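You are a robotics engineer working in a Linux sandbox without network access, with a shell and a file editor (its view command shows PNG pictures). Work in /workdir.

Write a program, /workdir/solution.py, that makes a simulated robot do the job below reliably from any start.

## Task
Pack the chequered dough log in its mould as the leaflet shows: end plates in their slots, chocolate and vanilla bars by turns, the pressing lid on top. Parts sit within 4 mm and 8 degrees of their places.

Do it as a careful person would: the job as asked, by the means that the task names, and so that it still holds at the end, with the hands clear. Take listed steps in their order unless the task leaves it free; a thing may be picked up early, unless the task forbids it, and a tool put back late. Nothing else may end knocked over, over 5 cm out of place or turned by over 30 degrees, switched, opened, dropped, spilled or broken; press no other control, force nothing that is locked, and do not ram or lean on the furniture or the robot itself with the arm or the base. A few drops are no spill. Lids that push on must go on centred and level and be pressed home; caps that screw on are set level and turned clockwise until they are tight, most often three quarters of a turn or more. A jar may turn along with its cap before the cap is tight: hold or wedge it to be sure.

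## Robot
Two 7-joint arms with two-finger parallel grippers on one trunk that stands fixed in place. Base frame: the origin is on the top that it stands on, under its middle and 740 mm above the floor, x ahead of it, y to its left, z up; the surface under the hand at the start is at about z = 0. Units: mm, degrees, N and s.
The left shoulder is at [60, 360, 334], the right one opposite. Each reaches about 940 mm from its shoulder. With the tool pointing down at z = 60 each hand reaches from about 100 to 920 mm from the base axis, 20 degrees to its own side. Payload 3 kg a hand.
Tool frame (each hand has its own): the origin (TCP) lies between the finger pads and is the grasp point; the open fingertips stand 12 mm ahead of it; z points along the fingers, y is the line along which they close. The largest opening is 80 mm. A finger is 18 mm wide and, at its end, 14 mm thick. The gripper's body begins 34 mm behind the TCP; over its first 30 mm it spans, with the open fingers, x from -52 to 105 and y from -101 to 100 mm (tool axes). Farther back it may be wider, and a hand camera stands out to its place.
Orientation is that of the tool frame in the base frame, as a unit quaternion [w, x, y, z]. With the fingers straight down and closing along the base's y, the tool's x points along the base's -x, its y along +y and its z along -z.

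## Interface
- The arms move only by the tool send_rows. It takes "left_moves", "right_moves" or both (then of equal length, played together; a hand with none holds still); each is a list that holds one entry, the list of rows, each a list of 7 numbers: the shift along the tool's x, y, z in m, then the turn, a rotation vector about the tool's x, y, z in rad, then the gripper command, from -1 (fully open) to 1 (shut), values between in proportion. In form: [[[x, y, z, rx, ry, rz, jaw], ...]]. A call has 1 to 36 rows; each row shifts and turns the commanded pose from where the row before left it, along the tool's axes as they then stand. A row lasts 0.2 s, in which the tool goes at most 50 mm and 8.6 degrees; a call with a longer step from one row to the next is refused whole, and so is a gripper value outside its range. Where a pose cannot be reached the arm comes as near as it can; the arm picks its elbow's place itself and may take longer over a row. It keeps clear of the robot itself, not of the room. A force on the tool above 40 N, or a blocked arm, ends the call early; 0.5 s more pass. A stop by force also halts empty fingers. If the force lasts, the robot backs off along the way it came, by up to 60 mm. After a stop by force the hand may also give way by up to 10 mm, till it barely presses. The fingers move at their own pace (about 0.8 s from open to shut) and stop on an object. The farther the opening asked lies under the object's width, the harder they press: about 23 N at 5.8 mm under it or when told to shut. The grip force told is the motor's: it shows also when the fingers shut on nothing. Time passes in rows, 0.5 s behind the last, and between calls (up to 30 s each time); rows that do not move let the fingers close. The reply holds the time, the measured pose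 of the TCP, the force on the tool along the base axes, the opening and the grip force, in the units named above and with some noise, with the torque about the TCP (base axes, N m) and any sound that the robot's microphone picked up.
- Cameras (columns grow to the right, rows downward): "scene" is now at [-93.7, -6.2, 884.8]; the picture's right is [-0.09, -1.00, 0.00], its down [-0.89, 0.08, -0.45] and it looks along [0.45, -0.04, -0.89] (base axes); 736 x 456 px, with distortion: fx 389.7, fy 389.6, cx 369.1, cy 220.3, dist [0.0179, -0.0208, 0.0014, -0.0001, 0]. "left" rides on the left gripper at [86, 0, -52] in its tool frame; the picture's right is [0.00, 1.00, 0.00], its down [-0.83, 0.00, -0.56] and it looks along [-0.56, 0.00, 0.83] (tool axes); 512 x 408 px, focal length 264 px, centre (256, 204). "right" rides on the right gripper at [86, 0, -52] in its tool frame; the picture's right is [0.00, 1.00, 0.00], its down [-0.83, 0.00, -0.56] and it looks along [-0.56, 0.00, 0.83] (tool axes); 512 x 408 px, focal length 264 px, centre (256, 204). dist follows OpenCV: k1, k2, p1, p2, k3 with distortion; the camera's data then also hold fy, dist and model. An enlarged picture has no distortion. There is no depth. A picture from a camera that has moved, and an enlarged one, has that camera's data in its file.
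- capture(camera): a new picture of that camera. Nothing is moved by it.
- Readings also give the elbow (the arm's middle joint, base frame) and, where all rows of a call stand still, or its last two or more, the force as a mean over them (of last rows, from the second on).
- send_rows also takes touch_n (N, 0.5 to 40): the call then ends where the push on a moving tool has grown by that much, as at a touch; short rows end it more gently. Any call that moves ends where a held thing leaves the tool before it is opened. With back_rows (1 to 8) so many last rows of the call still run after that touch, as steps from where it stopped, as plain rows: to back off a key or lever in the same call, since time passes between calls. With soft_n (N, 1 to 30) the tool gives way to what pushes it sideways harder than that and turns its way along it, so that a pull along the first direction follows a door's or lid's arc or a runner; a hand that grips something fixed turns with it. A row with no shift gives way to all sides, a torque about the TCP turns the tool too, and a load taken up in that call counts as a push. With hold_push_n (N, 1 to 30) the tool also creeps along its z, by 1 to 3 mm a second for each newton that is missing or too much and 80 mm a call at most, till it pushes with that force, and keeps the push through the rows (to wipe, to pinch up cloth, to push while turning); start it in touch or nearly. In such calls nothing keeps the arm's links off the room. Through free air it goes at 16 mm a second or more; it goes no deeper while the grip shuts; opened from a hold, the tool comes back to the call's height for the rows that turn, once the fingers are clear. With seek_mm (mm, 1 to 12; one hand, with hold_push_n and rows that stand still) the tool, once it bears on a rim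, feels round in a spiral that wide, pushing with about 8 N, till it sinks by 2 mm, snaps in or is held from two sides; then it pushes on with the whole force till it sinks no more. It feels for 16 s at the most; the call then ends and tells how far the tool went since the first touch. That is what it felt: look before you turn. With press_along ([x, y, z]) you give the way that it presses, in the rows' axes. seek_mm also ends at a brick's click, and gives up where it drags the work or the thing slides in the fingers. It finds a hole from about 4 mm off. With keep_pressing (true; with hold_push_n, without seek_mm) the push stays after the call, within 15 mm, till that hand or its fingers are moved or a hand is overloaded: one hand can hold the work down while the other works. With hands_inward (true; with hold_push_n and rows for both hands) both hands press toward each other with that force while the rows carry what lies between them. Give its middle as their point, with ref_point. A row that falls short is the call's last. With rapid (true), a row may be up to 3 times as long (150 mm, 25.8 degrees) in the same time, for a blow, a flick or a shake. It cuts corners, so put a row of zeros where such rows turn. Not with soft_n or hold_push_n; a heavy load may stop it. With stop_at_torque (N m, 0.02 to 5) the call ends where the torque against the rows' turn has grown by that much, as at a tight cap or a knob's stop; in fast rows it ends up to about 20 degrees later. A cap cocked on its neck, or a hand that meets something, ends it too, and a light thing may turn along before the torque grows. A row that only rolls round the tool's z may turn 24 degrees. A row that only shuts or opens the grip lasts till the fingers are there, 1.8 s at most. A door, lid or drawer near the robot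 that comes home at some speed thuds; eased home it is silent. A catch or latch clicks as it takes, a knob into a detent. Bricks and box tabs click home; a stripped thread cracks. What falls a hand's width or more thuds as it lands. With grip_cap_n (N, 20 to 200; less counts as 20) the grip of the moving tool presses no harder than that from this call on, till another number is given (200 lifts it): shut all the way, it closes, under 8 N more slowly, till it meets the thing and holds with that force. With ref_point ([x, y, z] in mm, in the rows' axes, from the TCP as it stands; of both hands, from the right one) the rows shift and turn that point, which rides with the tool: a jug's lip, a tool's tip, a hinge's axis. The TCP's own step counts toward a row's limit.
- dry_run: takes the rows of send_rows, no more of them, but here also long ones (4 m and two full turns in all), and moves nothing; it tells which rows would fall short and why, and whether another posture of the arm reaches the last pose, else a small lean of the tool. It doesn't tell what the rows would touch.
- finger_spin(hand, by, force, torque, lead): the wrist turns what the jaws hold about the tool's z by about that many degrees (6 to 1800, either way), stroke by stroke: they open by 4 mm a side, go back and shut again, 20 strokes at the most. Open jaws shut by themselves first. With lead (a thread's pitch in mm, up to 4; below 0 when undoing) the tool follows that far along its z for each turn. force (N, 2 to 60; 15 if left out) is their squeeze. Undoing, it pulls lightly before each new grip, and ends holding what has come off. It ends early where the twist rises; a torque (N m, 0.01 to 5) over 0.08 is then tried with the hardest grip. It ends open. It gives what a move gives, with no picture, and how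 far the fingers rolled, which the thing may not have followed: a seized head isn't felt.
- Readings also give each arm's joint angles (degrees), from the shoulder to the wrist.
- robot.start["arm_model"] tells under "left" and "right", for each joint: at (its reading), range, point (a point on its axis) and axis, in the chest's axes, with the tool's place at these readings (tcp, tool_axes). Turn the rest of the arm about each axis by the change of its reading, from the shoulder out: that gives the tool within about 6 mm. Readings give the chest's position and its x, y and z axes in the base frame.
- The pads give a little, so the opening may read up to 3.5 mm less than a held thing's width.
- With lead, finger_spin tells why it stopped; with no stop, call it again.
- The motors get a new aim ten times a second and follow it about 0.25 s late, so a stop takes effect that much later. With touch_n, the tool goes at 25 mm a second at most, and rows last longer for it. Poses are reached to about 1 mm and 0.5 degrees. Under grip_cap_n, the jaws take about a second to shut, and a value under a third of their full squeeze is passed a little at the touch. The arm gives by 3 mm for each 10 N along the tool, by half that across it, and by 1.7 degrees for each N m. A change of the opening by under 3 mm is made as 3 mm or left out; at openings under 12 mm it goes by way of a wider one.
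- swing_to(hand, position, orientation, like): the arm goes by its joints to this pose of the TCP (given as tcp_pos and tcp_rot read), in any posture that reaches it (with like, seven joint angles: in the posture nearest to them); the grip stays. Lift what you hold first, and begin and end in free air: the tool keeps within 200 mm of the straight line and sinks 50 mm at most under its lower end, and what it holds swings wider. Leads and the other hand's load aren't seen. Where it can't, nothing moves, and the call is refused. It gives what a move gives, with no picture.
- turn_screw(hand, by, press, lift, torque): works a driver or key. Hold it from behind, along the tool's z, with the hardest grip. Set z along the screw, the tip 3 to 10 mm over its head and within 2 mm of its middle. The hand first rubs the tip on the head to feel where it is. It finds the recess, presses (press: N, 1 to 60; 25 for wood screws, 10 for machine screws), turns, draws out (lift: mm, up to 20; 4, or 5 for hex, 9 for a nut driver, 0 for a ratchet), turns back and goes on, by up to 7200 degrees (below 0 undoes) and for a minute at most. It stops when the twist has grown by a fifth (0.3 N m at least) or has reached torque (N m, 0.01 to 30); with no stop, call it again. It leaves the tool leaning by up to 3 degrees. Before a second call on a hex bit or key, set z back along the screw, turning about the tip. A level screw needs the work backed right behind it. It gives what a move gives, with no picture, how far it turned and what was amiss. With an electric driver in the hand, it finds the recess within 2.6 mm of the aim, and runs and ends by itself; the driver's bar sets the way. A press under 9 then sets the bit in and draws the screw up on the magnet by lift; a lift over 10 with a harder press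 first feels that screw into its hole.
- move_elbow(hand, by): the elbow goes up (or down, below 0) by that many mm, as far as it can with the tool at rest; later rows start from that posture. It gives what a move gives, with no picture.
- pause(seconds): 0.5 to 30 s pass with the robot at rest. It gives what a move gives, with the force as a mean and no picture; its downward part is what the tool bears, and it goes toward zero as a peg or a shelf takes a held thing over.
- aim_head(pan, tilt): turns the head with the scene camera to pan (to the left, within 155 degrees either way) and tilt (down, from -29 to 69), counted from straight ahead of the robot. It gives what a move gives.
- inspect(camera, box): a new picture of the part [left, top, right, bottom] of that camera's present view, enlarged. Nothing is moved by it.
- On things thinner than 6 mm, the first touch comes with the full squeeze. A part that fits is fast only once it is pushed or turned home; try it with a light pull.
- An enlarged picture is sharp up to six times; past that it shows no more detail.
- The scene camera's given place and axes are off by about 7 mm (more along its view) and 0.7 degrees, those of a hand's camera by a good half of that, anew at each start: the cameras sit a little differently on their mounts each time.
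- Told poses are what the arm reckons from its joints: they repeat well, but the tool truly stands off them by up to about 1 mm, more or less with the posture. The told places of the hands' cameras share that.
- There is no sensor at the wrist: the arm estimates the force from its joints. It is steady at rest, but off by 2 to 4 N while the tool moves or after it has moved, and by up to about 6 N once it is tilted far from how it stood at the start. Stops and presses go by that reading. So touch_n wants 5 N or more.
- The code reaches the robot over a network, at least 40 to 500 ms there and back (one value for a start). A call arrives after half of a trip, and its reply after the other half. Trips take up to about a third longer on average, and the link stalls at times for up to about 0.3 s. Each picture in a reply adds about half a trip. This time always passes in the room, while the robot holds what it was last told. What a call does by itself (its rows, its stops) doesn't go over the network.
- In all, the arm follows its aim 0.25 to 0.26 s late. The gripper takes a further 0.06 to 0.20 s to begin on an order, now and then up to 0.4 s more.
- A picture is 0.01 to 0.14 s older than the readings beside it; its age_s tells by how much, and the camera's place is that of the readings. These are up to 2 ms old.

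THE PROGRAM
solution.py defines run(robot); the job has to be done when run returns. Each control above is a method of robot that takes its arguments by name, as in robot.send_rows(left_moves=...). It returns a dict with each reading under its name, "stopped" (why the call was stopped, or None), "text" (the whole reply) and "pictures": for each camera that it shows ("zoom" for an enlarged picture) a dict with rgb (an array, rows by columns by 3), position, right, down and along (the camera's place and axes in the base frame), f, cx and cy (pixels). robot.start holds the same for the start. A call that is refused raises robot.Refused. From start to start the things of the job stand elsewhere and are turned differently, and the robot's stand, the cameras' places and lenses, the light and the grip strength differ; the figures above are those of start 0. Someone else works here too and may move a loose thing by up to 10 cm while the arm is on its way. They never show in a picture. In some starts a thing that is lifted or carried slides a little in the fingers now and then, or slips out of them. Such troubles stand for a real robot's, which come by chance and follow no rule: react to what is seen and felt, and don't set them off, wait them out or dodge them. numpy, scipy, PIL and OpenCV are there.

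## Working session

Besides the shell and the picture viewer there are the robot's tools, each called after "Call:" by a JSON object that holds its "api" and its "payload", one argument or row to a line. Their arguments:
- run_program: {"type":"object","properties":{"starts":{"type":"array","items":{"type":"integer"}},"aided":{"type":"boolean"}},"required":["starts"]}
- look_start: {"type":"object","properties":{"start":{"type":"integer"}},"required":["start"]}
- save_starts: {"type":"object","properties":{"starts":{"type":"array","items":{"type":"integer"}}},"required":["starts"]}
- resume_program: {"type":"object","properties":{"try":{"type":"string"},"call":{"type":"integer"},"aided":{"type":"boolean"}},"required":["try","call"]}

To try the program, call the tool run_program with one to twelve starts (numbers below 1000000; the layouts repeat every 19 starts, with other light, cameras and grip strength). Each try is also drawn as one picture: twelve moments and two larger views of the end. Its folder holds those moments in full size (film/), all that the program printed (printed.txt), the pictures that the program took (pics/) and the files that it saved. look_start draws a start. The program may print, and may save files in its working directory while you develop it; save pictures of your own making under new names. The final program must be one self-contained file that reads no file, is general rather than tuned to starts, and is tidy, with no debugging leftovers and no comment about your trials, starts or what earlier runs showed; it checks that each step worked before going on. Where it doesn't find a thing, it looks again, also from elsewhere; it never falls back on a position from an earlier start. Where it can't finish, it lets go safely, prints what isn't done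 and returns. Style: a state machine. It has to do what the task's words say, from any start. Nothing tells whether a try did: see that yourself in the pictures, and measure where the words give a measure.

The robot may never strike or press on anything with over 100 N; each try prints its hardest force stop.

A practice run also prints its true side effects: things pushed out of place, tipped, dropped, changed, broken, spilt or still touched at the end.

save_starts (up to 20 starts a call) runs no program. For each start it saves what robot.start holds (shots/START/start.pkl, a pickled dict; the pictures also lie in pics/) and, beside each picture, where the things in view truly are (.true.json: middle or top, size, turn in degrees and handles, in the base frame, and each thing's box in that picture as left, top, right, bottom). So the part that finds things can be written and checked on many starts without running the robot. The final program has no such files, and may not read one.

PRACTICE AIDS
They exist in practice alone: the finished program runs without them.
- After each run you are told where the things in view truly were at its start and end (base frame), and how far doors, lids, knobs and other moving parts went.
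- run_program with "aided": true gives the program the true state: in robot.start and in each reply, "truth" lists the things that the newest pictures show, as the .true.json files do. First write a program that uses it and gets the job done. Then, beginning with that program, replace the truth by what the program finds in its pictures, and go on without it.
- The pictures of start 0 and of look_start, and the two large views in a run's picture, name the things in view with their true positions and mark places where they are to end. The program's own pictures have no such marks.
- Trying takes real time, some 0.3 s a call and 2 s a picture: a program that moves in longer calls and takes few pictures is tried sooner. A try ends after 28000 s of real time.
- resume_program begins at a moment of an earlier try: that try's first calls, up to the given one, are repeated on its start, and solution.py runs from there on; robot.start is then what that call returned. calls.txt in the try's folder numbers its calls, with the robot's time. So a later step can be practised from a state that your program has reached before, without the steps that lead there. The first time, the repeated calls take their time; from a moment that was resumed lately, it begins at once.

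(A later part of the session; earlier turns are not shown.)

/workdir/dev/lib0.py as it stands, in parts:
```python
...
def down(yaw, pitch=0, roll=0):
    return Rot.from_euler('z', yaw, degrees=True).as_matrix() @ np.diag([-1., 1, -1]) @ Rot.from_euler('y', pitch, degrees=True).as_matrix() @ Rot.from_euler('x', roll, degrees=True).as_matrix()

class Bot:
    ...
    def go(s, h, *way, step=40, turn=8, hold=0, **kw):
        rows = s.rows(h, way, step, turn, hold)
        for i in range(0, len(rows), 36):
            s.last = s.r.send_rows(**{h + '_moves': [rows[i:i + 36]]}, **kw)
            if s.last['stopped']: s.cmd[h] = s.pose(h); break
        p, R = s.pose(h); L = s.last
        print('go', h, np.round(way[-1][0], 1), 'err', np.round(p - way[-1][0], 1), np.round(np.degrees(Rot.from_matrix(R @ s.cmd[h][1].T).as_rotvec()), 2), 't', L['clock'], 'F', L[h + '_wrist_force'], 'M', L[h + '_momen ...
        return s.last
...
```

Call:
{"api": "run_program", "payload": {
  "starts": [10,13],
  "aided": true
}}

```text
start 10: the program ran to its end; ended at 354 s after 309 calls; force stops 0; side effects: chequer chocolate broken; picture: runs/010_start10/film.png
truly, at the start (base frame, mm): chocolate dough bar middle [256.0, 257.0, 19.0], turned -75.0 degrees; vanilla dough bar middle [243.0, -96.0, 9.0], turned -175.0 degrees; chocolate dough bar middle [277.0, 386.0, 19.0], turned -141.0 degrees; vanilla dough bar middle [294.0, -198.0, 19.0], turned 5.0 degrees; chocolate dough bar middle [360.0, 320.0, 19.0], turned -92.0 degrees; vanilla dough bar middle [299.0, -252.0, 19.0], turned 5.0 degrees; chocolate dough bar middle [410.0, 318.0, 19.0], turned -92.0 degrees; vanilla dough bar middle [307.0, -320.0, 19.0], turned 151.0 degrees; chocolate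 dough bar middle [438.0, 210.0, 19.0], turned -29.0 degrees; end plate middle [411.0, -270.0, 51.0], turned -85.0 degrees; end plate middle [471.0, -264.0, 51.0], turned -85.0 degrees; pressing lid middle [401.0, -96.0, 26.0], turned -161.0 degrees; leaflet middle [651.0, 127.0, 133.0], turned -89.0 degrees; mould parts board middle [366.0, -219.0, 12.0], turned -85.0 degrees; dough bar board middle [360.0, 320.0, 5.0], turned -92.0 degrees; log mould middle [370.0, 50.0, 43.0], turned -90.0 degrees
truly, at the end (base frame, mm): chocolate dough bar middle [256.0, 257.0, 19.0], turned -75.0 degrees; vanilla dough bar middle [243.0, -96.0, 9.0], turned -175.0 degrees; chocolate dough bar middle [277.0, 386.0, 19.0], turned -141.0 degrees; vanilla dough bar middle [294.0, -198.0, 19.0], turned 5.0 degrees; chocolate dough bar middle [360.0, 320.0, 19.0], turned -92.0 degrees; vanilla dough bar middle [299.0, -252.0, 19.0], turned 5.0 degrees; chocolate dough bar middle [410.0, 318.0, 19.0], turned -92.0 degrees; vanilla dough bar middle [307.0, -320.0, 19.0], turned 151.0 degrees; chocolate dough bar middle [438.0, 210.0, 19.0], turned -29.0 degrees; end plate middle [411.0, -270.0, 51.0], turned -85.0 degrees; end plate middle [471.0, -264.0, 51.0], turned -85.0 degrees; pressing lid middle [401.0, -96.0, 26.0], turned -161.0 degrees; dough bar board middle [360.0, 320.0, 5.0], turned -92.0 degrees; log mould middle [370.0, 50.0, 43.0], turned -90.0 degrees; leaflet middle [651.0, 127.0, 133.0], turned -89.0 degrees; mould parts board middle [366.0, -219.0, 12.0], turned -85.0 degrees
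 0.27] w 15.7 0.0 q [-0.7, -27.4, -4.8, 146.6, -2.5, 60.6, -4.0] 
go right [ 450 -330  330] err [-0.6 -0.3  0.5] [ 0.23 -0.11  0.11] t 99.0 F [-3.5, 1.6, -0.1] M [-0.03, 0.01, -0.02] w 80.1 0.0 q [-7.5, -28.1, 11.0, 146.7, 6.1, 61.0, -0.8] 
go left [410. 318. 150.] err [ 0.   0.4 -0.4] [-0.   -0.16 -0.51] t 102.0 F [-0.9, -1.1, -1.3] M [0.06, 0.04, 0.2] w 15.7 0.0 q [20.5, -12.3, -15.3, 164.7, -7.1, 27.3, -80.7] 
grip left 28 -> 27.6 0.1 F [-0.8, -1.3, -1.5] None
go left [410.  318.   32.5] err [ 0.2  0.4 -0.2] [-0.   -0.16 -0.11] t 105.6 F [-1.1, -1.2, -0.3] M [0.15, 0.02, 0.21] w 27.6 0.2 q [15.2, 15.2, -4.0, 161.5, 17.3, 3.5, -98.0] 
grip left 28 -> 28.3 0.0 F [0.0, -0.3, 0.0] None
go left [410. 318. 150.] err [0.1 0.3 0.1] [ 0.08 -0.08  0.06] t 352.5 F [0.2, -0.1, 0.2] M [0.07, 0.13, 0.29] w 28.3 0.1 q [23.8, -12.6, -19.1, 164.6, -9.1, 27.6, -78.8] 
grip left 0 -> 0.0 31.5 F [0.2, -0.1, 0.1] None






























air 28: 27.6>17.8 27.6>17.8 27.6>17.8 27.6>16.8 27.6>16.8 27.6>16.8 27.6>16.8 27.6>15.7 27.6>15.7
air 27.5: 27.6>17.8 27.6>17.8 27.6>17.8 27.6>16.8 27.6>16.8 27.6>16.8 27.6>16.8 27.6>15.7 27.6>15.7
air 24: 23.8>17.8 23.8>17.8 23.8>17.8 23.8>16.8 23.8>16.8 23.8>16.8 23.8>16.8 23.8>15.7 23.8>15.7
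air 21.3: 20.6>17.8 20.6>17.8 20.6>17.8 20.6>16.8 20.6>16.8 20.6>16.8 20.6>16.8 20.6>15.7 20.6>15.7
air 35: 34.6>17.8 34.6>17.8 34.6>17.8 34.6>16.8 34.6>16.8 34.6>16.8 34.6>16.8 34.6>15.7 34.6>15.7
18: 27.6>17.8/0.2>17.8/0.8 28.0>17.8/0.2 24.1>17.8/0.1 21.0>17.8/0.1 35.0>17.8/0.0 28.0>17.8/0.0 26.9>17.8/0.0 24.1>17.8/0.1 21.0>17.8/0.1 35.0>17.8/0.1
17.75: 28.0>17.8/0.0 26.9>17.8/0.1 24.1>17.8/0.1 21.0>17.8/0.0 35.0>17.8/0.0 28.0>17.8/0.0 26.9>17.8/0.1 24.1>17.8/0.1 21.0>17.8/0.1 35.0>17.8/0.0
17.5: 28.0>17.5/2.0 27.6>17.8/1.9 23.8>17.8/0.1 21.0>17.8/0.1 35.0>17.8/0.0 28.0>17.8/0.0 28.0>17.8/0.1 24.1>17.8/0.0 21.0>17.5/2.4 35.3>17.8/2.3
17.25: 28.0>17.5/1.9 27.3>15.7/2.9 23.4>15.7/3.0 21.7>15.7/2.9 34.6>15.7/3.0 27.6>15.4/3.2>15.7/2.9 27.6>15.7/2.9 23.4>15.4/2.6>15.7/3.4 21.7>15.4/3.1 34.6>15.7/3.2>15.7/2.6
17: 27.6>17.1/1.8 26.9>17.1/0.1 24.1>17.1/0.1 21.3>17.1/0.1 35.3>17.1/0.1 28.3>17.1/0.0 27.3>17.1/0.0 24.1>17.1/0.0 21.3>17.1/0.1 35.3>17.1/0.0
16.75: 28.3>16.4/0.0 27.3>16.4/0.0 24.1>16.4/0.1 21.3>16.4/0.0 35.3>16.4/0.0 28.3>16.4/0.0 27.3>16.4/0.1 24.1>16.4/0.0 21.3>16.4/0.1 35.3>16.4/0.1
16.5: 28.3>16.4/0.1 27.3>16.4/0.0 24.1>16.4/0.0 21.3>16.4/0.1 35.3>16.4/0.2 28.3>16.4/0.1 27.3>16.4/0.0 24.1>16.4/0.0 21.3>16.4/0.1 35.3>16.4/0.1
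31.5

start 13: the program ran to its end; ended at 398 s after 309 calls; force stops 0; side effects: chequer chocolate broken; picture: runs/010_start13/film.png
truly, at the start (base frame, mm): chocolate dough bar middle [235.0, 311.0, 19.0], turned 131.0 degrees; vanilla dough bar middle [301.0, -101.0, 19.0], turned 135.0 degrees; chocolate dough bar middle [314.0, 354.0, 19.0], turned -86.0 degrees; vanilla dough bar middle [306.0, -187.0, 19.0], turned -4.0 degrees; chocolate dough bar middle [364.0, 358.0, 19.0], turned -86.0 degrees; vanilla dough bar middle [301.0, -241.0, 19.0], turned -4.0 degrees; chocolate dough bar middle [414.0, 362.0, 19.0], turned -86.0 degrees; vanilla dough bar middle [254.0, -327.0, 17.0], turned -25.0 degrees; chocolate dough bar middle [438.0, 267.0, 19.0], turned -3.0 degrees; end plate middle [409.0, -277.0, 51.0], turned -94.0 degrees; end plate middle [469.0, -282.0, 51.0], turned -94.0 degrees; pressing lid middle [447.0, -141.0, 28.0], turned -147.0 degrees; leaflet middle [625.0, 79.0, 133.0], turned -90.0 degrees; dough bar board middle [364.0, 358.0, 5.0], turned -86.0 degrees; mould parts board middle [373.0, -220.0, 12.0], turned -94.0 degrees; log mould middle [370.0, 50.0, 43.0], turned -90.0 degrees
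truly, at the end (base frame, mm): chocolate dough bar middle [232.0, 310.0, 18.0], turned 129.0 degrees; vanilla dough bar middle [301.0, -101.0, 19.0], turned 135.0 degrees; chocolate dough bar middle [314.0, 354.0, 19.0], turned -86.0 degrees; vanilla dough bar middle [306.0, -187.0, 19.0], turned -4.0 degrees; chocolate dough bar middle [364.0, 358.0, 19.0], turned -86.0 degrees; vanilla dough bar middle [301.0, -241.0, 19.0], turned -4.0 degrees; chocolate dough bar middle [413.0, 362.0, 19.0], turned -86.0 degrees; vanilla dough bar middle [254.0, -327.0, 17.0], turned -25.0 degrees; chocolate dough bar middle [438.0, 267.0, 19.0], turned -3.0 degrees; end plate middle [409.0, -277.0, 51.0], turned -94.0 degrees; end plate middle [469.0, -282.0, 51.0], turned -94.0 degrees; pressing lid middle [447.0, -141.0, 28.0], turned -147.0 degrees; dough bar board middle [364.0, 358.0, 5.0], turned -86.0 degrees; log mould middle [370.0, 50.0, 43.0], turned -90.0 degrees; mould parts board middle [373.0, -220.0, 12.0], turned -94.0 degrees; leaflet middle [625.0, 79.0, 133.0], turned -90.0 degrees
[1.2 0.5 0.3] [0. 0. 0.] t 112.6 F [-0.4, 0.8, -1.0] M [-0.21, 0.03, -0.1] w 79.9 0.0 q [11.0, -27.3, -6.1, 146.4, -3.2, 60.9, 7.1] 
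go left [414. 362. 150.] err [ 0.   0.6 -0.8] [-0.07 -0.25 -0.19] t 115.6 F [-0.1, -1.4, 0.5] M [0.17, -0.08, -0.12] w 15.6 0.0 q [14.3, -12.1, -16.5, 164.5, -7.3, 27.2, -81.6] 
grip left 28 -> 27.5 0.0 F [0.1, -0.9, 0.4] None
go left [414.  362.   32.5] err [-0.2  0.2 -0.2] [ 0.01 -0.16 -0.11] t 119.4 F [-0.8, -2.0, 1.5] M [0.33, -0.13, -0.02] w 27.5 0.0 q [9.0, 15.3, -4.6, 161.2, 18.7, 3.7, -100.2] 
grip left 28 -> 28.6 0.0 F [-2.5, -0.4, 0.5] None
go left [414. 362. 150.] err [-0.1  0.5 -0.2] [ 0.08 -0.08 -0.11] t 396.8 F [-1.1, -1.1, 0.8] M [0.18, -0.24, -0.04] w 28.6 0.0 q [17.6, -12.4, -20.2, 164.4, -9.4, 27.5, -80.0] 
grip left 0 -> 0.0 28.1 F [-0.9, -1.1, 0.5] None






























air 28: 27.5>17.7 27.5>17.7 27.5>17.7 27.5>17.7 27.5>16.7 27.5>16.7 27.5>16.7 27.5>16.7 27.5>15.6
air 27.5: 27.5>17.7 27.5>17.7 27.5>17.7 27.5>17.7 27.5>16.7 27.5>16.7 27.5>16.7 27.5>16.7 27.5>15.6
air 24: 23.8>17.7 23.8>17.7 23.8>17.7 23.8>17.7 23.8>16.7 23.8>16.7 23.8>16.7 23.8>16.7 23.8>15.6
air 21.3: 21.8>17.7 21.8>17.7 21.8>17.7 21.8>17.7 21.8>16.7 21.8>16.7 21.8>16.7 21.8>16.7 21.8>15.6
air 35: 34.7>17.7 34.7>17.7 34.7>17.7 34.7>17.7 34.7>16.7 34.7>16.7 34.7>16.7 34.7>16.7 34.7>15.6
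18: 27.5>18.0/0.6>18.0/1.3 27.9>18.0/0.3 24.1>18.0/0.0>18.0/0.6 21.1>18.0/0.0 35.0>18.0/0.1 27.9>18.0/0.1 26.9>18.0/0.0 24.1>18.0/0.0 21.1>18.0/0.0 35.0>18.0/0.0
17.75: 27.9>18.0/0.0 26.9>18.0/0.0 24.1>18.0/0.1 21.1>18.0/0.1 35.0>18.0/0.1 27.9>18.0/0.0 26.9>18.0/0.1 24.1>18.0/0.0 21.1>18.0/0.0 35.0>18.0/0.0
17.5: 27.9>17.7/2.6 27.5>18.0/1.7 23.8>18.0/0.7>18.0/0.1 21.1>18.0/0.1 35.0>18.0/0.0 27.9>18.0/0.0 27.9>18.0/0.0 24.1>18.0/0.1 21.1>18.0/0.2 35.0>18.0/0.0
17.25: 27.9>17.3/1.9 27.5>15.6/2.8 23.5>15.6/3.4>15.6/2.8 21.8>15.6/2.8 34.7>15.6/3.1 27.5>15.6/2.6 27.5>15.6/2.9 23.5>15.6/2.7 21.8>15.6/3.0 34.7>15.6/3.1
17: 27.5>17.3/1.9 27.2>15.6/4.0>15.3/2.9 24.5>15.6/2.4 21.8>17.3/2.5>17.0/2.7 35.0>15.3/3.7 28.6>15.6/3.5 27.5>17.0/1.7 24.1>15.6/2.9 21.8>17.0/1.9 35.0>15.6/3.7>15.3/3.2
16.75: 28.6>17.0/2.5>17.0/1.9 27.9>15.6/2.8>15.6/3.5 24.5>17.0/2.5 20.7>15.3/3.3 35.4>17.0/1.8 27.9>15.6/3.3 27.5>16.7/1.1>17.0/2.2 23.8>15.6/3.1>15.6/2.4 21.4>17.0/2.2>17.0/1.5 35.0>15.3/3.8>15.3/3.0
16.5: 28.6>16.7/1.7>17.0/2.4 27.9>15.3/3.8 24.1>16.7/1.8 20.7>15.3/4.3>15.3/3.3 35.4>16.7/1.5 27.9>15.3/2.8 27.5>17.0/2.0 23.8>15.6/3.2 21.4>16.7/0.0 35.4>16.7/0.2
28.1
```

```bash
cd /workdir; cat > dev/e8.py <<'EOF'
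def run(robot):
    b = Bot(robot)
    T = robot.start['truth']
    import io, contextlib
    def g(h, w, n=1, **kw):
        b.jaw[h] = float(np.clip(1 - w / 40, -1, 1))
        b.last = L = robot.send_rows(**{h + '_moves': [[[0] * 6 + [b.jaw[h]]] * n]}, **kw)
        return L[h + '_grip_width'], L[h + '_grasp_force']
    out = []
    thr = {}
    for h in ('right', 'left'):
        for rep in range(2):
            g(h, 80); a = g(h, 28)[0]
            lo, hi = 16.7, 17.7
            base = g(h, lo)[0]; o = []
            for i in range(5):
                mid = (lo + hi) / 2
                g(h, 28); c = g(h, mid)[0]; o.append(c)
                if c > base + .5: hi = mid
                else: lo = mid
            thr[h] = (lo + hi) / 2
            out.append('%s open %.1f base %.1f thr %.2f %s' % (h, a, base, thr[h], o))
    with contextlib.redirect_stdout(io.StringIO()):
        b.go('left', ([450, 400, 330], down(0)))
        b.go('right', ([450, -330, 330], down(0)))
        t = max([t for t in T if 'chocolate' in t['name'] and t['tilt'] == 0 and t['centre'][0] < 425], key=lambda t: t['centre'][0])
        x, y, z = t['centre']; yaw = (t['yaw'] + 135) % 180 - 135
        b.go(h, ([x, y, 150], down(yaw)))
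        t = min([u for u in robot.capture(camera=h)['truth'] if 'chocolate' in u['name']], key=lambda u: np.hypot(u['centre'][0] - x, u['centre'][1] - y))
        x, y, z = t['centre']
        for d in (.1, .2, .3, .4, .5, .6, .7):
            o = []
            for i in range(4):
                b.go(h, ([x, y, 60], None))
                g(h, 80); a = g(h, 28)[0]
                b.go(h, ([x, y, z + 13.5], None), step=20, hold=1)
                c = g(h, thr[h] - d)
                e = g(h, thr[h] - d, 3)
                o.append('%.1f>%.1f/%.1f>%.1f/%.1f' % (a, *c, *e))
                g(h, 28)
            out.append('%g: ' % d + ' '.join(o))
        b.go(h, ([x, y, 150], None))
    print('\n'.join(out))
EOF
cat dev/lib0.py dev/kin.py dev/e8.py > solution.py
```

```text
(no output)
```

Call:
{"api": "run_program", "payload": {
  "starts": [10,13,0],
  "aided": true
}}

```text
start 10: the program ran to its end; ended at 294 s after 253 calls; force stops 0; side effects: chequer chocolate broken; picture: runs/011_start10/film.png
truly, at the start (base frame, mm): chocolate dough bar middle [256.0, 257.0, 19.0], turned -75.0 degrees; vanilla dough bar middle [243.0, -96.0, 9.0], turned -175.0 degrees; chocolate dough bar middle [277.0, 386.0, 19.0], turned -141.0 degrees; vanilla dough bar middle [294.0, -198.0, 19.0], turned 5.0 degrees; chocolate dough bar middle [360.0, 320.0, 19.0], turned -92.0 degrees; vanilla dough bar middle [299.0, -252.0, 19.0], turned 5.0 degrees; chocolate dough bar middle [410.0, 318.0, 19.0], turned -92.0 degrees; vanilla dough bar middle [307.0, -320.0, 19.0], turned 151.0 degrees; chocolate dough bar middle [438.0, 210.0, 19.0], turned -29.0 degrees; end plate middle [411.0, -270.0, 51.0], turned -85.0 degrees; end plate middle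 [471.0, -264.0, 51.0], turned -85.0 degrees; pressing lid middle [401.0, -96.0, 26.0], turned -161.0 degrees; leaflet middle [651.0, 127.0, 133.0], turned -89.0 degrees; mould parts board middle [366.0, -219.0, 12.0], turned -85.0 degrees; dough bar board middle [360.0, 320.0, 5.0], turned -92.0 degrees; log mould middle [370.0, 50.0, 43.0], turned -90.0 degrees
truly, at the end (base frame, mm): chocolate dough bar middle [256.0, 257.0, 19.0], turned -75.0 degrees; vanilla dough bar middle [243.0, -96.0, 9.0], turned -175.0 degrees; chocolate dough bar middle [277.0, 386.0, 19.0], turned -141.0 degrees; vanilla dough bar middle [294.0, -198.0, 19.0], turned 5.0 degrees; chocolate dough bar middle [360.0, 320.0, 19.0], turned -92.0 degrees; vanilla dough bar middle [299.0, -252.0, 19.0], turned 5.0 degrees; chocolate dough bar middle [410.0, 319.0, 19.0], turned -92.0 degrees; vanilla dough bar middle [307.0, -320.0, 19.0], turned 151.0 degrees; chocolate dough bar middle [438.0, 210.0, 19.0], turned -29.0 degrees; end plate middle [411.0, -270.0, 51.0], turned -85.0 degrees; end plate middle [471.0, -264.0, 51.0], turned -85.0 degrees; pressing lid middle [401.0, -96.0, 26.0], turned -161.0 degrees; dough bar board middle [360.0, 320.0, 5.0], turned -92.0 degrees; log mould middle [370.0, 50.0, 43.0], turned -90.0 degrees; leaflet middle [651.0, 127.0, 133.0], turned -89.0 degrees; mould parts board middle [366.0, -219.0, 12.0], turned -85.0 degrees
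right open 27.6 base 16.8 thr 17.31 [16.8, 17.8, 17.8, 16.8, 16.8]
right open 27.6 base 16.4 thr 17.09 [17.5, 16.4, 16.4, 17.5, 17.5]
left open 28.3 base 16.4 thr 16.75 [17.1, 17.1, 17.1, 17.1, 16.4]
left open 28.0 base 17.1 thr 17.65 [17.1, 17.1, 17.1, 17.1, 18.2]
0.1: 27.6>17.8/0.0>17.8/1.0 28.0>17.5/1.9>17.5/2.0 28.3>17.5/1.2>17.5/1.7 28.0>17.8/0.2>17.8/0.7
0.2: 28.3>17.8/1.7>17.8/1.8 27.6>15.7/2.9>18.5/0.2 27.6>15.7/2.5>18.5/0.1 27.6>17.8/0.1>17.8/0.1
0.3: 27.6>17.8/0.1>17.8/0.0 28.3>17.1/0.0>17.1/0.1 28.0>17.1/0.1>17.1/0.0 27.6>17.8/0.1>17.8/0.1
0.4: 28.3>17.1/0.1>17.1/0.1 27.6>17.5/0.0>17.5/0.1 28.3>17.5/0.0>17.5/0.0 28.3>17.5/0.0>17.5/0.1
0.5: 28.3>17.5/0.1>17.5/0.1 28.3>17.1/0.1>17.1/0.0 28.3>17.1/0.1>17.1/0.1 28.3>17.1/0.0>17.1/0.1
0.6: 28.3>17.1/0.0>17.1/0.0 28.0>17.1/0.0>17.1/0.0 27.6>16.8/0.0>16.8/0.1 28.3>17.1/0.0>17.1/0.1
0.7: 27.6>16.8/0.0>16.8/0.1 28.3>17.1/0.1>17.1/0.1 27.6>16.8/0.0>16.8/0.0 27.6>16.8/0.0>16.8/0.0

start 13: the program ran to its end; ended at 326 s after 253 calls; force stops 0; side effects: chequer chocolate broken; picture: runs/011_start13/film.png
truly, at the start (base frame, mm): chocolate dough bar middle [235.0, 311.0, 19.0], turned 131.0 degrees; vanilla dough bar middle [301.0, -101.0, 19.0], turned 135.0 degrees; chocolate dough bar middle [314.0, 354.0, 19.0], turned -86.0 degrees; vanilla dough bar middle [306.0, -187.0, 19.0], turned -4.0 degrees; chocolate dough bar middle [364.0, 358.0, 19.0], turned -86.0 degrees; vanilla dough bar middle [301.0, -241.0, 19.0], turned -4.0 degrees; chocolate dough bar middle [414.0, 362.0, 19.0], turned -86.0 degrees; vanilla dough bar middle [254.0, -327.0, 17.0], turned -25.0 degrees; chocolate dough bar middle [438.0, 267.0, 19.0], turned -3.0 degrees; end plate middle [409.0,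 -277.0, 51.0], turned -94.0 degrees; end plate middle [469.0, -282.0, 51.0], turned -94.0 degrees; pressing lid middle [447.0, -141.0, 28.0], turned -147.0 degrees; leaflet middle [625.0, 79.0, 133.0], turned -90.0 degrees; dough bar board middle [364.0, 358.0, 5.0], turned -86.0 degrees; mould parts board middle [373.0, -220.0, 12.0], turned -94.0 degrees; log mould middle [370.0, 50.0, 43.0], turned -90.0 degrees
truly, at the end (base frame, mm): chocolate dough bar middle [234.0, 311.0, 19.0], turned 130.0 degrees; vanilla dough bar middle [301.0, -101.0, 19.0], turned 135.0 degrees; chocolate dough bar middle [314.0, 354.0, 19.0], turned -86.0 degrees; vanilla dough bar middle [306.0, -187.0, 19.0], turned -4.0 degrees; chocolate dough bar middle [364.0, 358.0, 19.0], turned -86.0 degrees; vanilla dough bar middle [301.0, -241.0, 19.0], turned -4.0 degrees; chocolate dough bar middle [413.0, 362.0, 19.0], turned -86.0 degrees; vanilla dough bar middle [254.0, -327.0, 17.0], turned -25.0 degrees; chocolate dough bar middle [438.0, 267.0, 19.0], turned -3.0 degrees; end plate middle [409.0, -277.0, 51.0], turned -94.0 degrees; end plate middle [469.0, -282.0, 51.0], turned -94.0 degrees; pressing lid middle [447.0, -141.0, 28.0], turned -147.0 degrees; dough bar board middle [364.0, 358.0, 5.0], turned -86.0 degrees; log mould middle [370.0, 50.0, 43.0], turned -90.0 degrees; mould parts board middle [373.0, -220.0, 12.0], turned -94.0 degrees; leaflet middle [625.0, 79.0, 133.0], turned -90.0 degrees
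right open 28.6 base 16.7 thr 17.00 [17.3, 16.7, 17.3, 17.3, 16.7]
right open 27.9 base 17.0 thr 17.56 [17.0, 17.0, 18.0, 17.0, 17.0]
left open 27.5 base 16.7 thr 17.09 [17.7, 16.7, 16.7, 17.7, 17.7]
left open 28.2 base 16.3 thr 16.75 [17.3, 17.3, 17.3, 17.3, 16.3]
0.1: 27.9>15.3/3.6>15.3/3.4 27.5>17.0/1.8>17.0/2.5 28.6>17.0/2.0>17.0/2.5 27.5>17.0/1.9>17.0/2.0
0.2: 28.2>16.7/2.1>16.7/2.4 27.5>15.6/3.1>15.3/3.6 27.9>15.3/3.9>15.3/3.7 28.2>16.7/1.9>16.7/1.2
0.3: 28.2>16.7/1.4>16.7/1.6 28.2>16.7/1.8>16.7/1.3 28.6>16.7/1.4>16.7/1.3 27.5>16.3/0.1>16.3/0.1
0.4: 28.6>16.3/0.2>16.3/0.1 28.2>16.3/0.0>16.3/0.0 27.9>16.0/0.0>16.0/0.1 27.5>16.7/0.1>16.7/0.1
0.5: 27.5>16.7/0.1>16.7/0.0 27.9>16.0/0.6>16.0/0.0 28.6>16.3/0.0>16.3/0.0 28.6>16.7/0.1>16.7/0.1
0.6: 27.9>16.0/0.1>16.0/0.0 27.9>16.0/0.1>16.0/0.0 27.5>15.6/0.1>15.6/0.2 28.2>16.0/0.1>16.0/0.1
0.7: 28.2>16.0/0.1>16.0/0.0 27.9>16.0/0.1>16.0/0.1 28.2>16.3/0.1>16.3/0.0 28.6>16.7/0.2>16.7/0.0

start 0: the program ran to its end; ended at 297 s after 253 calls; force stops 0; side effects: none; picture: runs/011_start0/film.png
truly, at the start (base frame, mm): chocolate dough bar middle [262.0, 254.0, 19.0], turned -74.0 degrees; vanilla dough bar middle [292.0, -94.0, 19.0], turned -18.0 degrees; chocolate dough bar middle [319.0, 328.0, 19.0], turned -94.0 degrees; vanilla dough bar middle [274.0, -172.0, 19.0], turned -4.0 degrees; chocolate dough bar middle [372.0, 232.0, 19.0], turned -180.0 degrees; vanilla dough bar middle [271.0, -226.0, 19.0], turned -4.0 degrees; chocolate dough bar middle [419.0, 321.0, 19.0], turned -94.0 degrees; vanilla dough bar middle [259.0, -312.0, 19.0], turned 88.0 degrees; chocolate dough bar middle [488.0, 198.0, 18.0], turned 99.0 degrees; end plate middle [379.0, -261.0, 51.0], turned -94.0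 degrees; end plate middle [439.0, -265.0, 51.0], turned -94.0 degrees; pressing lid middle [418.0, -175.0, 28.0], turned 167.0 degrees; leaflet middle [656.0, 74.0, 133.0], turned -91.0 degrees; dough bar board middle [369.0, 324.0, 5.0], turned -94.0 degrees; log mould middle [370.0, 50.0, 43.0], turned -90.0 degrees; mould parts board middle [342.0, -203.0, 12.0], turned -94.0 degrees
truly, at the end (base frame, mm): chocolate dough bar middle [262.0, 254.0, 19.0], turned -74.0 degrees; vanilla dough bar middle [292.0, -94.0, 19.0], turned -18.0 degrees; chocolate dough bar middle [319.0, 328.0, 19.0], turned -94.0 degrees; vanilla dough bar middle [274.0, -172.0, 19.0], turned -4.0 degrees; chocolate dough bar middle [372.0, 232.0, 19.0], turned -180.0 degrees; vanilla dough bar middle [271.0, -226.0, 19.0], turned -4.0 degrees; chocolate dough bar middle [418.0, 322.0, 19.0], turned -94.0 degrees; vanilla dough bar middle [259.0, -312.0, 19.0], turned 88.0 degrees; chocolate dough bar middle [488.0, 198.0, 18.0], turned 99.0 degrees; end plate middle [379.0, -261.0, 51.0], turned -94.0 degrees; end plate middle [439.0, -265.0, 51.0], turned -94.0 degrees; pressing lid middle [418.0, -175.0, 28.0], turned 167.0 degrees; dough bar board middle [369.0, 324.0, 5.0], turned -94.0 degrees; log mould middle [370.0, 50.0, 43.0], turned -90.0 degrees; leaflet middle [656.0, 74.0, 133.0], turned -91.0 degrees; mould parts board middle [342.0, -203.0, 12.0], turned -94.0 degrees
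right open 28.4 base 16.4 thr 16.84 [17.4, 17.4, 16.4, 17.4, 17.4]
right open 27.6 base 16.6 thr 17.09 [17.6, 16.6, 16.6, 17.6, 17.6]
left open 28.1 base 17.1 thr 17.65 [17.1, 17.1, 17.1, 17.1, 18.1]
left open 28.4 base 16.4 thr 16.84 [17.4, 17.4, 16.4, 17.4, 17.4]
0.1: 27.6>17.4/2.1>17.5/2.1 28.2>17.0/1.7>17.1/1.6 27.7>17.6/2.2>17.6/1.9 28.1>17.1/0.1>17.1/0.0
0.2: 28.0>17.0/0.1>17.0/0.1 27.7>16.7/0.0>16.7/0.0 28.5>16.6/0.0>16.6/0.6 28.4>16.6/1.0>16.6/0.7
0.3: 27.6>16.6/0.2>16.6/0.1 28.5>16.6/0.2>16.6/0.2 28.4>16.6/0.7>16.6/0.7 27.9>16.9/0.0>16.9/0.0
0.4: 28.5>16.6/0.3>16.6/0.2 27.8>16.8/0.0>16.8/0.0 28.4>16.6/0.5>16.6/1.0 28.5>16.6/0.2>16.6/0.2
0.5: 28.1>16.6/1.5>16.6/0.7 28.1>16.6/0.9>16.6/0.8 27.6>16.6/0.0>16.6/0.2 28.2>16.6/0.7>16.6/0.5
0.6: 28.0>16.5/0.6>16.6/1.6 28.5>16.6/0.3>16.6/0.4 28.2>16.6/0.4>16.6/1.1 28.1>16.6/0.6>16.6/1.7
0.7: 28.4>16.6/0.1>16.6/0.8 27.6>16.6/0.6>16.6/0.1 28.4>16.6/0.4>16.6/0.4 27.9>16.6/1.8>16.6/1.8
```

```bash
cd /workdir; cat > dev/e9.py <<'EOF'
def run(robot):
    b = Bot(robot)
    T = robot.start['truth']
    rng = np.random.default_rng(3)
    import io, contextlib
    def g(h, w, n=1, **kw):
        b.jaw[h] = float(np.clip(1 - w / 40, -1, 1))
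        b.last = L = robot.send_rows(**{h + '_moves': [[[0] * 6 + [b.jaw[h]]] * n]}, **kw)
        return L[h + '_grip_width'], L[h + '_grasp_force']
    def phase(h):
        for k in range(40):
            g(h, 80); a = g(h, 39.65)[0]; c = g(h, 27.95)[0]
            if a - c < 11.5: return k, c
    out = []; h = 'left'
    with contextlib.redirect_stdout(io.StringIO()):
        b.go('left', ([450, 400, 330], down(0)))
        b.go('right', ([450, -330, 330], down(0)))
        t = max([t for t in T if 'chocolate' in t['name'] and t['tilt'] == 0 and t['centre'][0] < 425], key=lambda t: t['centre'][0])
        x, y, z = t['centre']; yaw = (t['yaw'] + 135) % 180 - 135
        b.go(h, ([x, y, 150], down(yaw)))
        def see():
            return min([u for u in robot.capture(camera=h)['truth'] if 'chocolate' in u['name']], key=lambda u: np.hypot(u['centre'][0] - x, u['centre'][1] - y))
        for i in range(14):
            k, a = phase(h)
            t = see(); x, y, z = t['centre']; yaw = (t['yaw'] + 135) % 180 - 135
            e = rng.uniform(-1, 1, 4) * [2, 2, 3, 3]
            R = down(yaw + e[2], 0, e[3]); P = np.array([x + e[0], y + e[1], z + 13.5])
            b.go(h, (P + [0, 0, 25], R), (P, R), step=20, hold=1)
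            c = g(h, 17.65)
            b.go(h, (P + [0, 0, 100], R), step=25)
            b.go(h, (P + [90, -100, 150], down(yaw + 40)), (P + [0, 0, 100], R), step=45)
            d = b.last[h + '_grip_width'], b.last[h + '_grasp_force']
            u = see()
            b.go(h, (P + [0, 0, 1], R), step=25, hold=1)
            g(h, 28)
            b.go(h, (P + [0, 0, 110], R))
            out.append('%d %.1f>%.1f/%.1f>%.1f/%.1f' % (k, a, *c, *d) + ' %s %s %s' % (np.round(np.array(u['centre']) - P - [0, 0, 100]), u['tilt'], np.round(e)))
    print('\n'.join(out))
EOF
cat dev/lib0.py dev/kin.py dev/e9.py > solution.py
```

```text
(no output)
```

Call:
{"api": "run_program", "payload": {
  "starts": [10,13,0],
  "aided": true
}}

```text
start 10: the program crashed; ended at 152 s after 123 calls; force stops 0; side effects: none; picture: runs/012_start10/film.png
truly, at the start (base frame, mm): chocolate dough bar middle [256.0, 257.0, 19.0], turned -75.0 degrees; vanilla dough bar middle [243.0, -96.0, 9.0], turned -175.0 degrees; chocolate dough bar middle [277.0, 386.0, 19.0], turned -141.0 degrees; vanilla dough bar middle [294.0, -198.0, 19.0], turned 5.0 degrees; chocolate dough bar middle [360.0, 320.0, 19.0], turned -92.0 degrees; vanilla dough bar middle [299.0, -252.0, 19.0], turned 5.0 degrees; chocolate dough bar middle [410.0, 318.0, 19.0], turned -92.0 degrees; vanilla dough bar middle [307.0, -320.0, 19.0], turned 151.0 degrees; chocolate dough bar middle [438.0, 210.0, 19.0], turned -29.0 degrees; end plate middle [411.0, -270.0, 51.0], turned -85.0 degrees; end plate middle [471.0, -264.0, 51.0], turned -85.0 degrees; pressing lid middle [401.0, -96.0, 26.0], turned -161.0 degrees; leaflet middle [651.0, 127.0, 133.0], turned -89.0 degrees; mould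 parts board middle [366.0, -219.0, 12.0], turned -85.0 degrees; dough bar board middle [360.0, 320.0, 5.0], turned -92.0 degrees; log mould middle [370.0, 50.0, 43.0], turned -90.0 degrees
truly, at the end (base frame, mm): chocolate dough bar middle [256.0, 257.0, 19.0], turned -75.0 degrees; vanilla dough bar middle [243.0, -96.0, 9.0], turned -175.0 degrees; chocolate dough bar middle [277.0, 386.0, 19.0], turned -141.0 degrees; vanilla dough bar middle [294.0, -198.0, 19.0], turned 5.0 degrees; chocolate dough bar middle [360.0, 320.0, 19.0], turned -92.0 degrees; vanilla dough bar middle [299.0, -252.0, 19.0], turned 5.0 degrees; chocolate dough bar middle [410.0, 318.0, 19.0], turned -92.0 degrees; vanilla dough bar middle [307.0, -320.0, 19.0], turned 151.0 degrees; chocolate dough bar middle [438.0, 210.0, 19.0], turned -29.0 degrees; end plate middle [411.0, -270.0, 51.0], turned -85.0 degrees; end plate middle [471.0, -264.0, 51.0], turned -85.0 degrees; pressing lid middle [401.0, -96.0, 26.0], turned -161.0 degrees; dough bar board middle [360.0, 320.0, 5.0], turned -92.0 degrees; log mould middle [370.0, 50.0, 43.0], turned -90.0 degrees; leaflet middle [651.0, 127.0, 133.0], turned -89.0 degrees; mould parts board middle [366.0, -219.0, 12.0], turned -85.0 degrees
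Traceback (most recent call last):
  File "solution.py", line 202, in run
    k, a = phase(h)
    ^^^^
TypeError: cannot unpack non-iterable NoneType object

start 13: the program crashed; ended at 341 s after 249 calls; force stops 0; side effects: none; picture: runs/012_start13/film.png
truly, at the start (base frame, mm): chocolate dough bar middle [235.0, 311.0, 19.0], turned 131.0 degrees; vanilla dough bar middle [301.0, -101.0, 19.0], turned 135.0 degrees; chocolate dough bar middle [314.0, 354.0, 19.0], turned -86.0 degrees; vanilla dough bar middle [306.0, -187.0, 19.0], turned -4.0 degrees; chocolate dough bar middle [364.0, 358.0, 19.0], turned -86.0 degrees; vanilla dough bar middle [301.0, -241.0, 19.0], turned -4.0 degrees; chocolate dough bar middle [414.0, 362.0, 19.0], turned -86.0 degrees; vanilla dough bar middle [254.0, -327.0, 17.0], turned -25.0 degrees; chocolate dough bar middle [438.0, 267.0, 19.0], turned -3.0 degrees; end plate middle [409.0, -277.0, 51.0], turned -94.0 degrees; end plate middle [469.0, -282.0, 51.0], turned -94.0 degrees; pressing lid middle [447.0, -141.0, 28.0], turned -147.0 degrees; leaflet middle [625.0, 79.0, 133.0], turned -90.0 degrees; dough bar board middle [364.0, 358.0, 5.0], turned -86.0 degrees; mould parts board middle [373.0, -220.0, 12.0], turned -94.0 degrees; log mould middle [370.0, 50.0, 43.0], turned -90.0 degrees
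truly, at the end (base frame, mm): chocolate dough bar middle [235.0, 311.0, 19.0], turned 131.0 degrees; vanilla dough bar middle [301.0, -101.0, 19.0], turned 135.0 degrees; chocolate dough bar middle [314.0, 354.0, 19.0], turned -86.0 degrees; vanilla dough bar middle [306.0, -187.0, 19.0], turned -4.0 degrees; chocolate dough bar middle [364.0, 358.0, 19.0], turned -86.0 degrees; vanilla dough bar middle [301.0, -241.0, 19.0], turned -4.0 degrees; chocolate dough bar middle [412.0, 361.0, 19.0], turned -84.0 degrees; vanilla dough bar middle [254.0, -327.0, 17.0], turned -25.0 degrees; chocolate dough bar middle [438.0, 267.0, 19.0], turned -3.0 degrees; end plate middle [409.0, -277.0, 51.0], turned -94.0 degrees; end plate middle [469.0, -282.0, 51.0], turned -94.0 degrees; pressing lid middle [447.0, -141.0, 28.0], turned -147.0 degrees; dough bar board middle [364.0, 358.0, 5.0], turned -86.0 degrees; log mould middle [370.0, 50.0, 43.0], turned -90.0 degrees; mould parts board middle [373.0, -220.0, 12.0], turned -94.0 degrees; leaflet middle [625.0, 79.0, 133.0], turned -90.0 degrees
Traceback (most recent call last):
  File "solution.py", line 202, in run
    k, a = phase(h)
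    ^^^^
TypeError: cannot unpack non-iterable NoneType object

start 0: the program crashed; ended at 145 s after 123 calls; force stops 0; side effects: none; picture: runs/012_start0/film.png
truly, at the start (base frame, mm): chocolate dough bar middle [262.0, 254.0, 19.0], turned -74.0 degrees; vanilla dough bar middle [292.0, -94.0, 19.0], turned -18.0 degrees; chocolate dough bar middle [319.0, 328.0, 19.0], turned -94.0 degrees; vanilla dough bar middle [274.0, -172.0, 19.0], turned -4.0 degrees; chocolate dough bar middle [372.0, 232.0, 19.0], turned -180.0 degrees; vanilla dough bar middle [271.0, -226.0, 19.0], turned -4.0 degrees; chocolate dough bar middle [419.0, 321.0, 19.0], turned -94.0 degrees; vanilla dough bar middle [259.0, -312.0, 19.0], turned 88.0 degrees; chocolate dough bar middle [488.0, 198.0, 18.0], turned 99.0 degrees; end plate middle [379.0, -261.0, 51.0], turned -94.0 degrees; end plate middle [439.0, -265.0, 51.0], turned -94.0 degrees; pressing lid middle [418.0, -175.0, 28.0], turned 167.0 degrees; leaflet middle [656.0, 74.0, 133.0], turned -91.0 degrees; dough bar board middle [369.0, 324.0, 5.0], turned -94.0 degrees; log mould middle [370.0, 50.0, 43.0], turned -90.0 degrees; mould parts board middle [342.0, -203.0, 12.0], turned -94.0 degrees
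truly, at the end (base frame, mm): chocolate dough bar middle [262.0, 254.0, 19.0], turned -74.0 degrees; vanilla dough bar middle [292.0, -94.0, 19.0], turned -18.0 degrees; chocolate dough bar middle [319.0, 328.0, 19.0], turned -94.0 degrees; vanilla dough bar middle [274.0, -172.0, 19.0], turned -4.0 degrees; chocolate dough bar middle [372.0, 232.0, 19.0], turned -180.0 degrees; vanilla dough bar middle [271.0, -226.0, 19.0], turned -4.0 degrees; chocolate dough bar middle [419.0, 321.0, 19.0], turned -94.0 degrees; vanilla dough bar middle [259.0, -312.0, 19.0], turned 88.0 degrees; chocolate dough bar middle [488.0, 198.0, 18.0], turned 99.0 degrees; end plate middle [379.0, -261.0, 51.0], turned -94.0 degrees; end plate middle [439.0, -265.0, 51.0], turned -94.0 degrees; pressing lid middle [418.0, -175.0, 28.0], turned 167.0 degrees; dough bar board middle [369.0, 324.0, 5.0], turned -94.0 degrees; log mould middle [370.0, 50.0, 43.0], turned -90.0 degrees; leaflet middle [656.0, 74.0, 133.0], turned -91.0 degrees; mould parts board middle [342.0, -203.0, 12.0], turned -94.0 degrees
Traceback (most recent call last):
  File "solution.py", line 202, in run
    k, a = phase(h)
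    ^^^^
TypeError: cannot unpack non-iterable NoneType object
```

```bash
cd /workdir; cat > dev/e10.py <<'EOF'
def run(robot):
    b = Bot(robot)
    rng = np.random.default_rng(3)
    def g(h, w, n=1, **kw):
        b.jaw[h] = float(np.clip(1 - w / 40, -1, 1))
        b.last = L = robot.send_rows(**{h + '_moves': [[[0] * 6 + [b.jaw[h]]] * n]}, **kw)
        return L[h + '_grip_width']
    h = 'left'
    def seq(*ws): print(' '.join('%g:%.1f' % (w, g(h, w)) for w in ws))
    seq(39.65, 27.95, 80, 39.65, 27.95, 80, 39.65, 27.95, 80, 39.65, 27.95)
    seq(80, 40, 28, 80, 40.25, 28.25, 80, 40.5, 28.5, 80, 40.75, 28.75)
    seq(80, 28, 80, 28.25, 80, 28.5, 80, 28.75, 80, 28, 80, 28, 80, 28, 80, 28)
    seq(80, 70, 80, 70.25, 80, 70.5, 80, 70.75, 80, 70, 80, 70)
    seq(0, 28, 0, 28.25, 0, 28.5, 0, 28.75, 0, 28, 0, 28, 17.3, 28)
    seq(*np.round(rng.uniform(13, 78, 24), 2))
    seq(30, 26, 22, 18, 14, 18.3, 22.3, 26.3, 30.3, 34.6, 38.6, 34.8, 30.8, 26.8)
    seq(30, 28, 26, 24, 25, 26, 27, 27.6, 28.2, 25, 23.4, 23, 22.5, 22, 21.5, 21)
    seq(20, 11, 20, 8, 20, 5.5, 20, 3.3, 20, 1.5, 20, 10, 6, 10.4, 20)
EOF
cat dev/lib0.py dev/kin.py dev/e10.py > solution.py
```

```text
(no output)
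```

Call:
{"api": "run_program", "payload": {
  "starts": [0],
  "aided": true
}}

```text
start 0: the program ran to its end; ended at 148 s after 134 calls; force stops 0; side effects: none; picture: runs/013_start0/film.png
truly, at the start (base frame, mm): chocolate dough bar middle [262.0, 254.0, 19.0], turned -74.0 degrees; vanilla dough bar middle [292.0, -94.0, 19.0], turned -18.0 degrees; chocolate dough bar middle [319.0, 328.0, 19.0], turned -94.0 degrees; vanilla dough bar middle [274.0, -172.0, 19.0], turned -4.0 degrees; chocolate dough bar middle [372.0, 232.0, 19.0], turned -180.0 degrees; vanilla dough bar middle [271.0, -226.0, 19.0], turned -4.0 degrees; chocolate dough bar middle [419.0, 321.0, 19.0], turned -94.0 degrees; vanilla dough bar middle [259.0, -312.0, 19.0], turned 88.0 degrees; chocolate dough bar middle [488.0, 198.0, 18.0], turned 99.0 degrees; end plate middle [379.0, -261.0, 51.0], turned -94.0 degrees; end plate middle [439.0, -265.0, 51.0], turned -94.0 degrees; pressing lid middle [418.0, -175.0, 28.0], turned 167.0 degrees; leaflet middle [656.0, 74.0, 133.0], turned -91.0 degrees; dough bar board middle [369.0, 324.0, 5.0], turned -94.0 degrees; log mould middle [370.0, 50.0, 43.0], turned -90.0 degrees; mould parts board middle [342.0, -203.0, 12.0], turned -94.0 degrees
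truly, at the end (base frame, mm): chocolate dough bar middle [262.0, 254.0, 19.0], turned -74.0 degrees; vanilla dough bar middle [292.0, -94.0, 19.0], turned -18.0 degrees; chocolate dough bar middle [319.0, 328.0, 19.0], turned -94.0 degrees; vanilla dough bar middle [274.0, -172.0, 19.0], turned -4.0 degrees; chocolate dough bar middle [372.0, 232.0, 19.0], turned -180.0 degrees; vanilla dough bar middle [271.0, -226.0, 19.0], turned -4.0 degrees; chocolate dough bar middle [419.0, 321.0, 19.0], turned -94.0 degrees; vanilla dough bar middle [259.0, -312.0, 19.0], turned 88.0 degrees; chocolate dough bar middle [488.0, 198.0, 18.0], turned 99.0 degrees; end plate middle [379.0, -261.0, 51.0], turned -94.0 degrees; end plate middle [439.0, -265.0, 51.0], turned -94.0 degrees; pressing lid middle [418.0, -175.0, 28.0], turned 167.0 degrees; leaflet middle [656.0, 74.0, 133.0], turned -91.0 degrees; dough bar board middle [369.0, 324.0, 5.0], turned -94.0 degrees; log mould middle [370.0, 50.0, 43.0], turned -90.0 degrees; mould parts board middle [342.0, -203.0, 12.0], turned -94.0 degrees
39.65:40.0 27.95:28.0 80:80.0 39.65:40.0 27.95:28.0 80:79.8 39.65:39.8 27.95:27.8 80:80.0 39.65:40.0 27.95:28.0
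80:79.6 40:39.6 28:27.6 80:80.0 40.25:40.0 28.25:28.0 80:80.0 40.5:40.0 28.5:28.0 80:79.5 40.75:40.5 28.75:28.5
80:79.6 28:27.6 80:80.0 28.25:28.2 80:79.4 28.5:28.9 80:79.8 28.75:28.6 80:79.9 28:28.3 80:80.0 28:28.1 80:79.8 28:28.3 80:80.0 28:27.9
80:79.9 70:69.9 80:79.9 70.25:69.9 80:79.9 70.5:70.9 80:79.9 70.75:70.9 80:79.9 70:69.9 80:79.9 70:69.9
0:0.0 28:28.0 0:0.0 28.25:28.0 0:0.0 28.5:28.0 0:0.0 28.75:29.0 0:0.0 28:28.0 0:0.0 28:28.0 17.3:17.0 28:28.0
18.57:19.0 28.39:28.0 65.08:65.0 50.84:51.0 19.12:19.0 41.15:41.0 44.14:44.0 23.38:23.0 60.75:61.0 20.39:21.0 38.43:38.0 46.59:47.0 40.99:41.0 51.14:51.0 60.96:61.0 75.16:75.0 31.47:31.1 55.16:55.1 58.25:58.1 32.03:32.1 13.1:13.1 76.27:76.6 32.4:32.8 33.41:32.8
30:29.8 26:25.8 22:21.8 18:17.8 14:13.8 18.3:18.8 22.3:22.8 26.3:26.8 30.3:30.8 34.6:34.8 38.6:38.8 34.8:34.8 30.8:30.8 26.8:26.8
30:29.8 28:29.8 26:25.8 24:25.8 25:25.8 26:25.8 27:25.8 27.6:28.8 28.2:28.8 25:24.8 23.4:24.8 23:24.8 22.5:21.8 22:21.8 21.5:21.8 21:21.8
20:21.8 11:10.8 20:19.8 8:7.5 20:19.5 5.5:5.0 20:20.0 3.3:4.0 20:20.0 1.5:0.0 20:20.0 10:10.0 6:5.9 10.4:10.9 20:19.9
```

```bash
cd /workdir; python3 - <<'EOF'
s=open('dev/e9.py').read()
s=s.replace("""        for k in range(40):
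            g(h, 80); a = g(h, 39.65)[0]; c = g(h, 27.95)[0]
            if a - c < 11.5: return k, c
""","""        g(h, 0); return 0, g(h, 28)[0]
""").replace("g(h, 17.65)","g(h, 17.45)").replace("range(14)","range(20)")
open('dev/e9.py','w').write(s)
EOF
cat dev/lib0.py dev/kin.py dev/e9.py > solution.py
```

```text
(no output)
```

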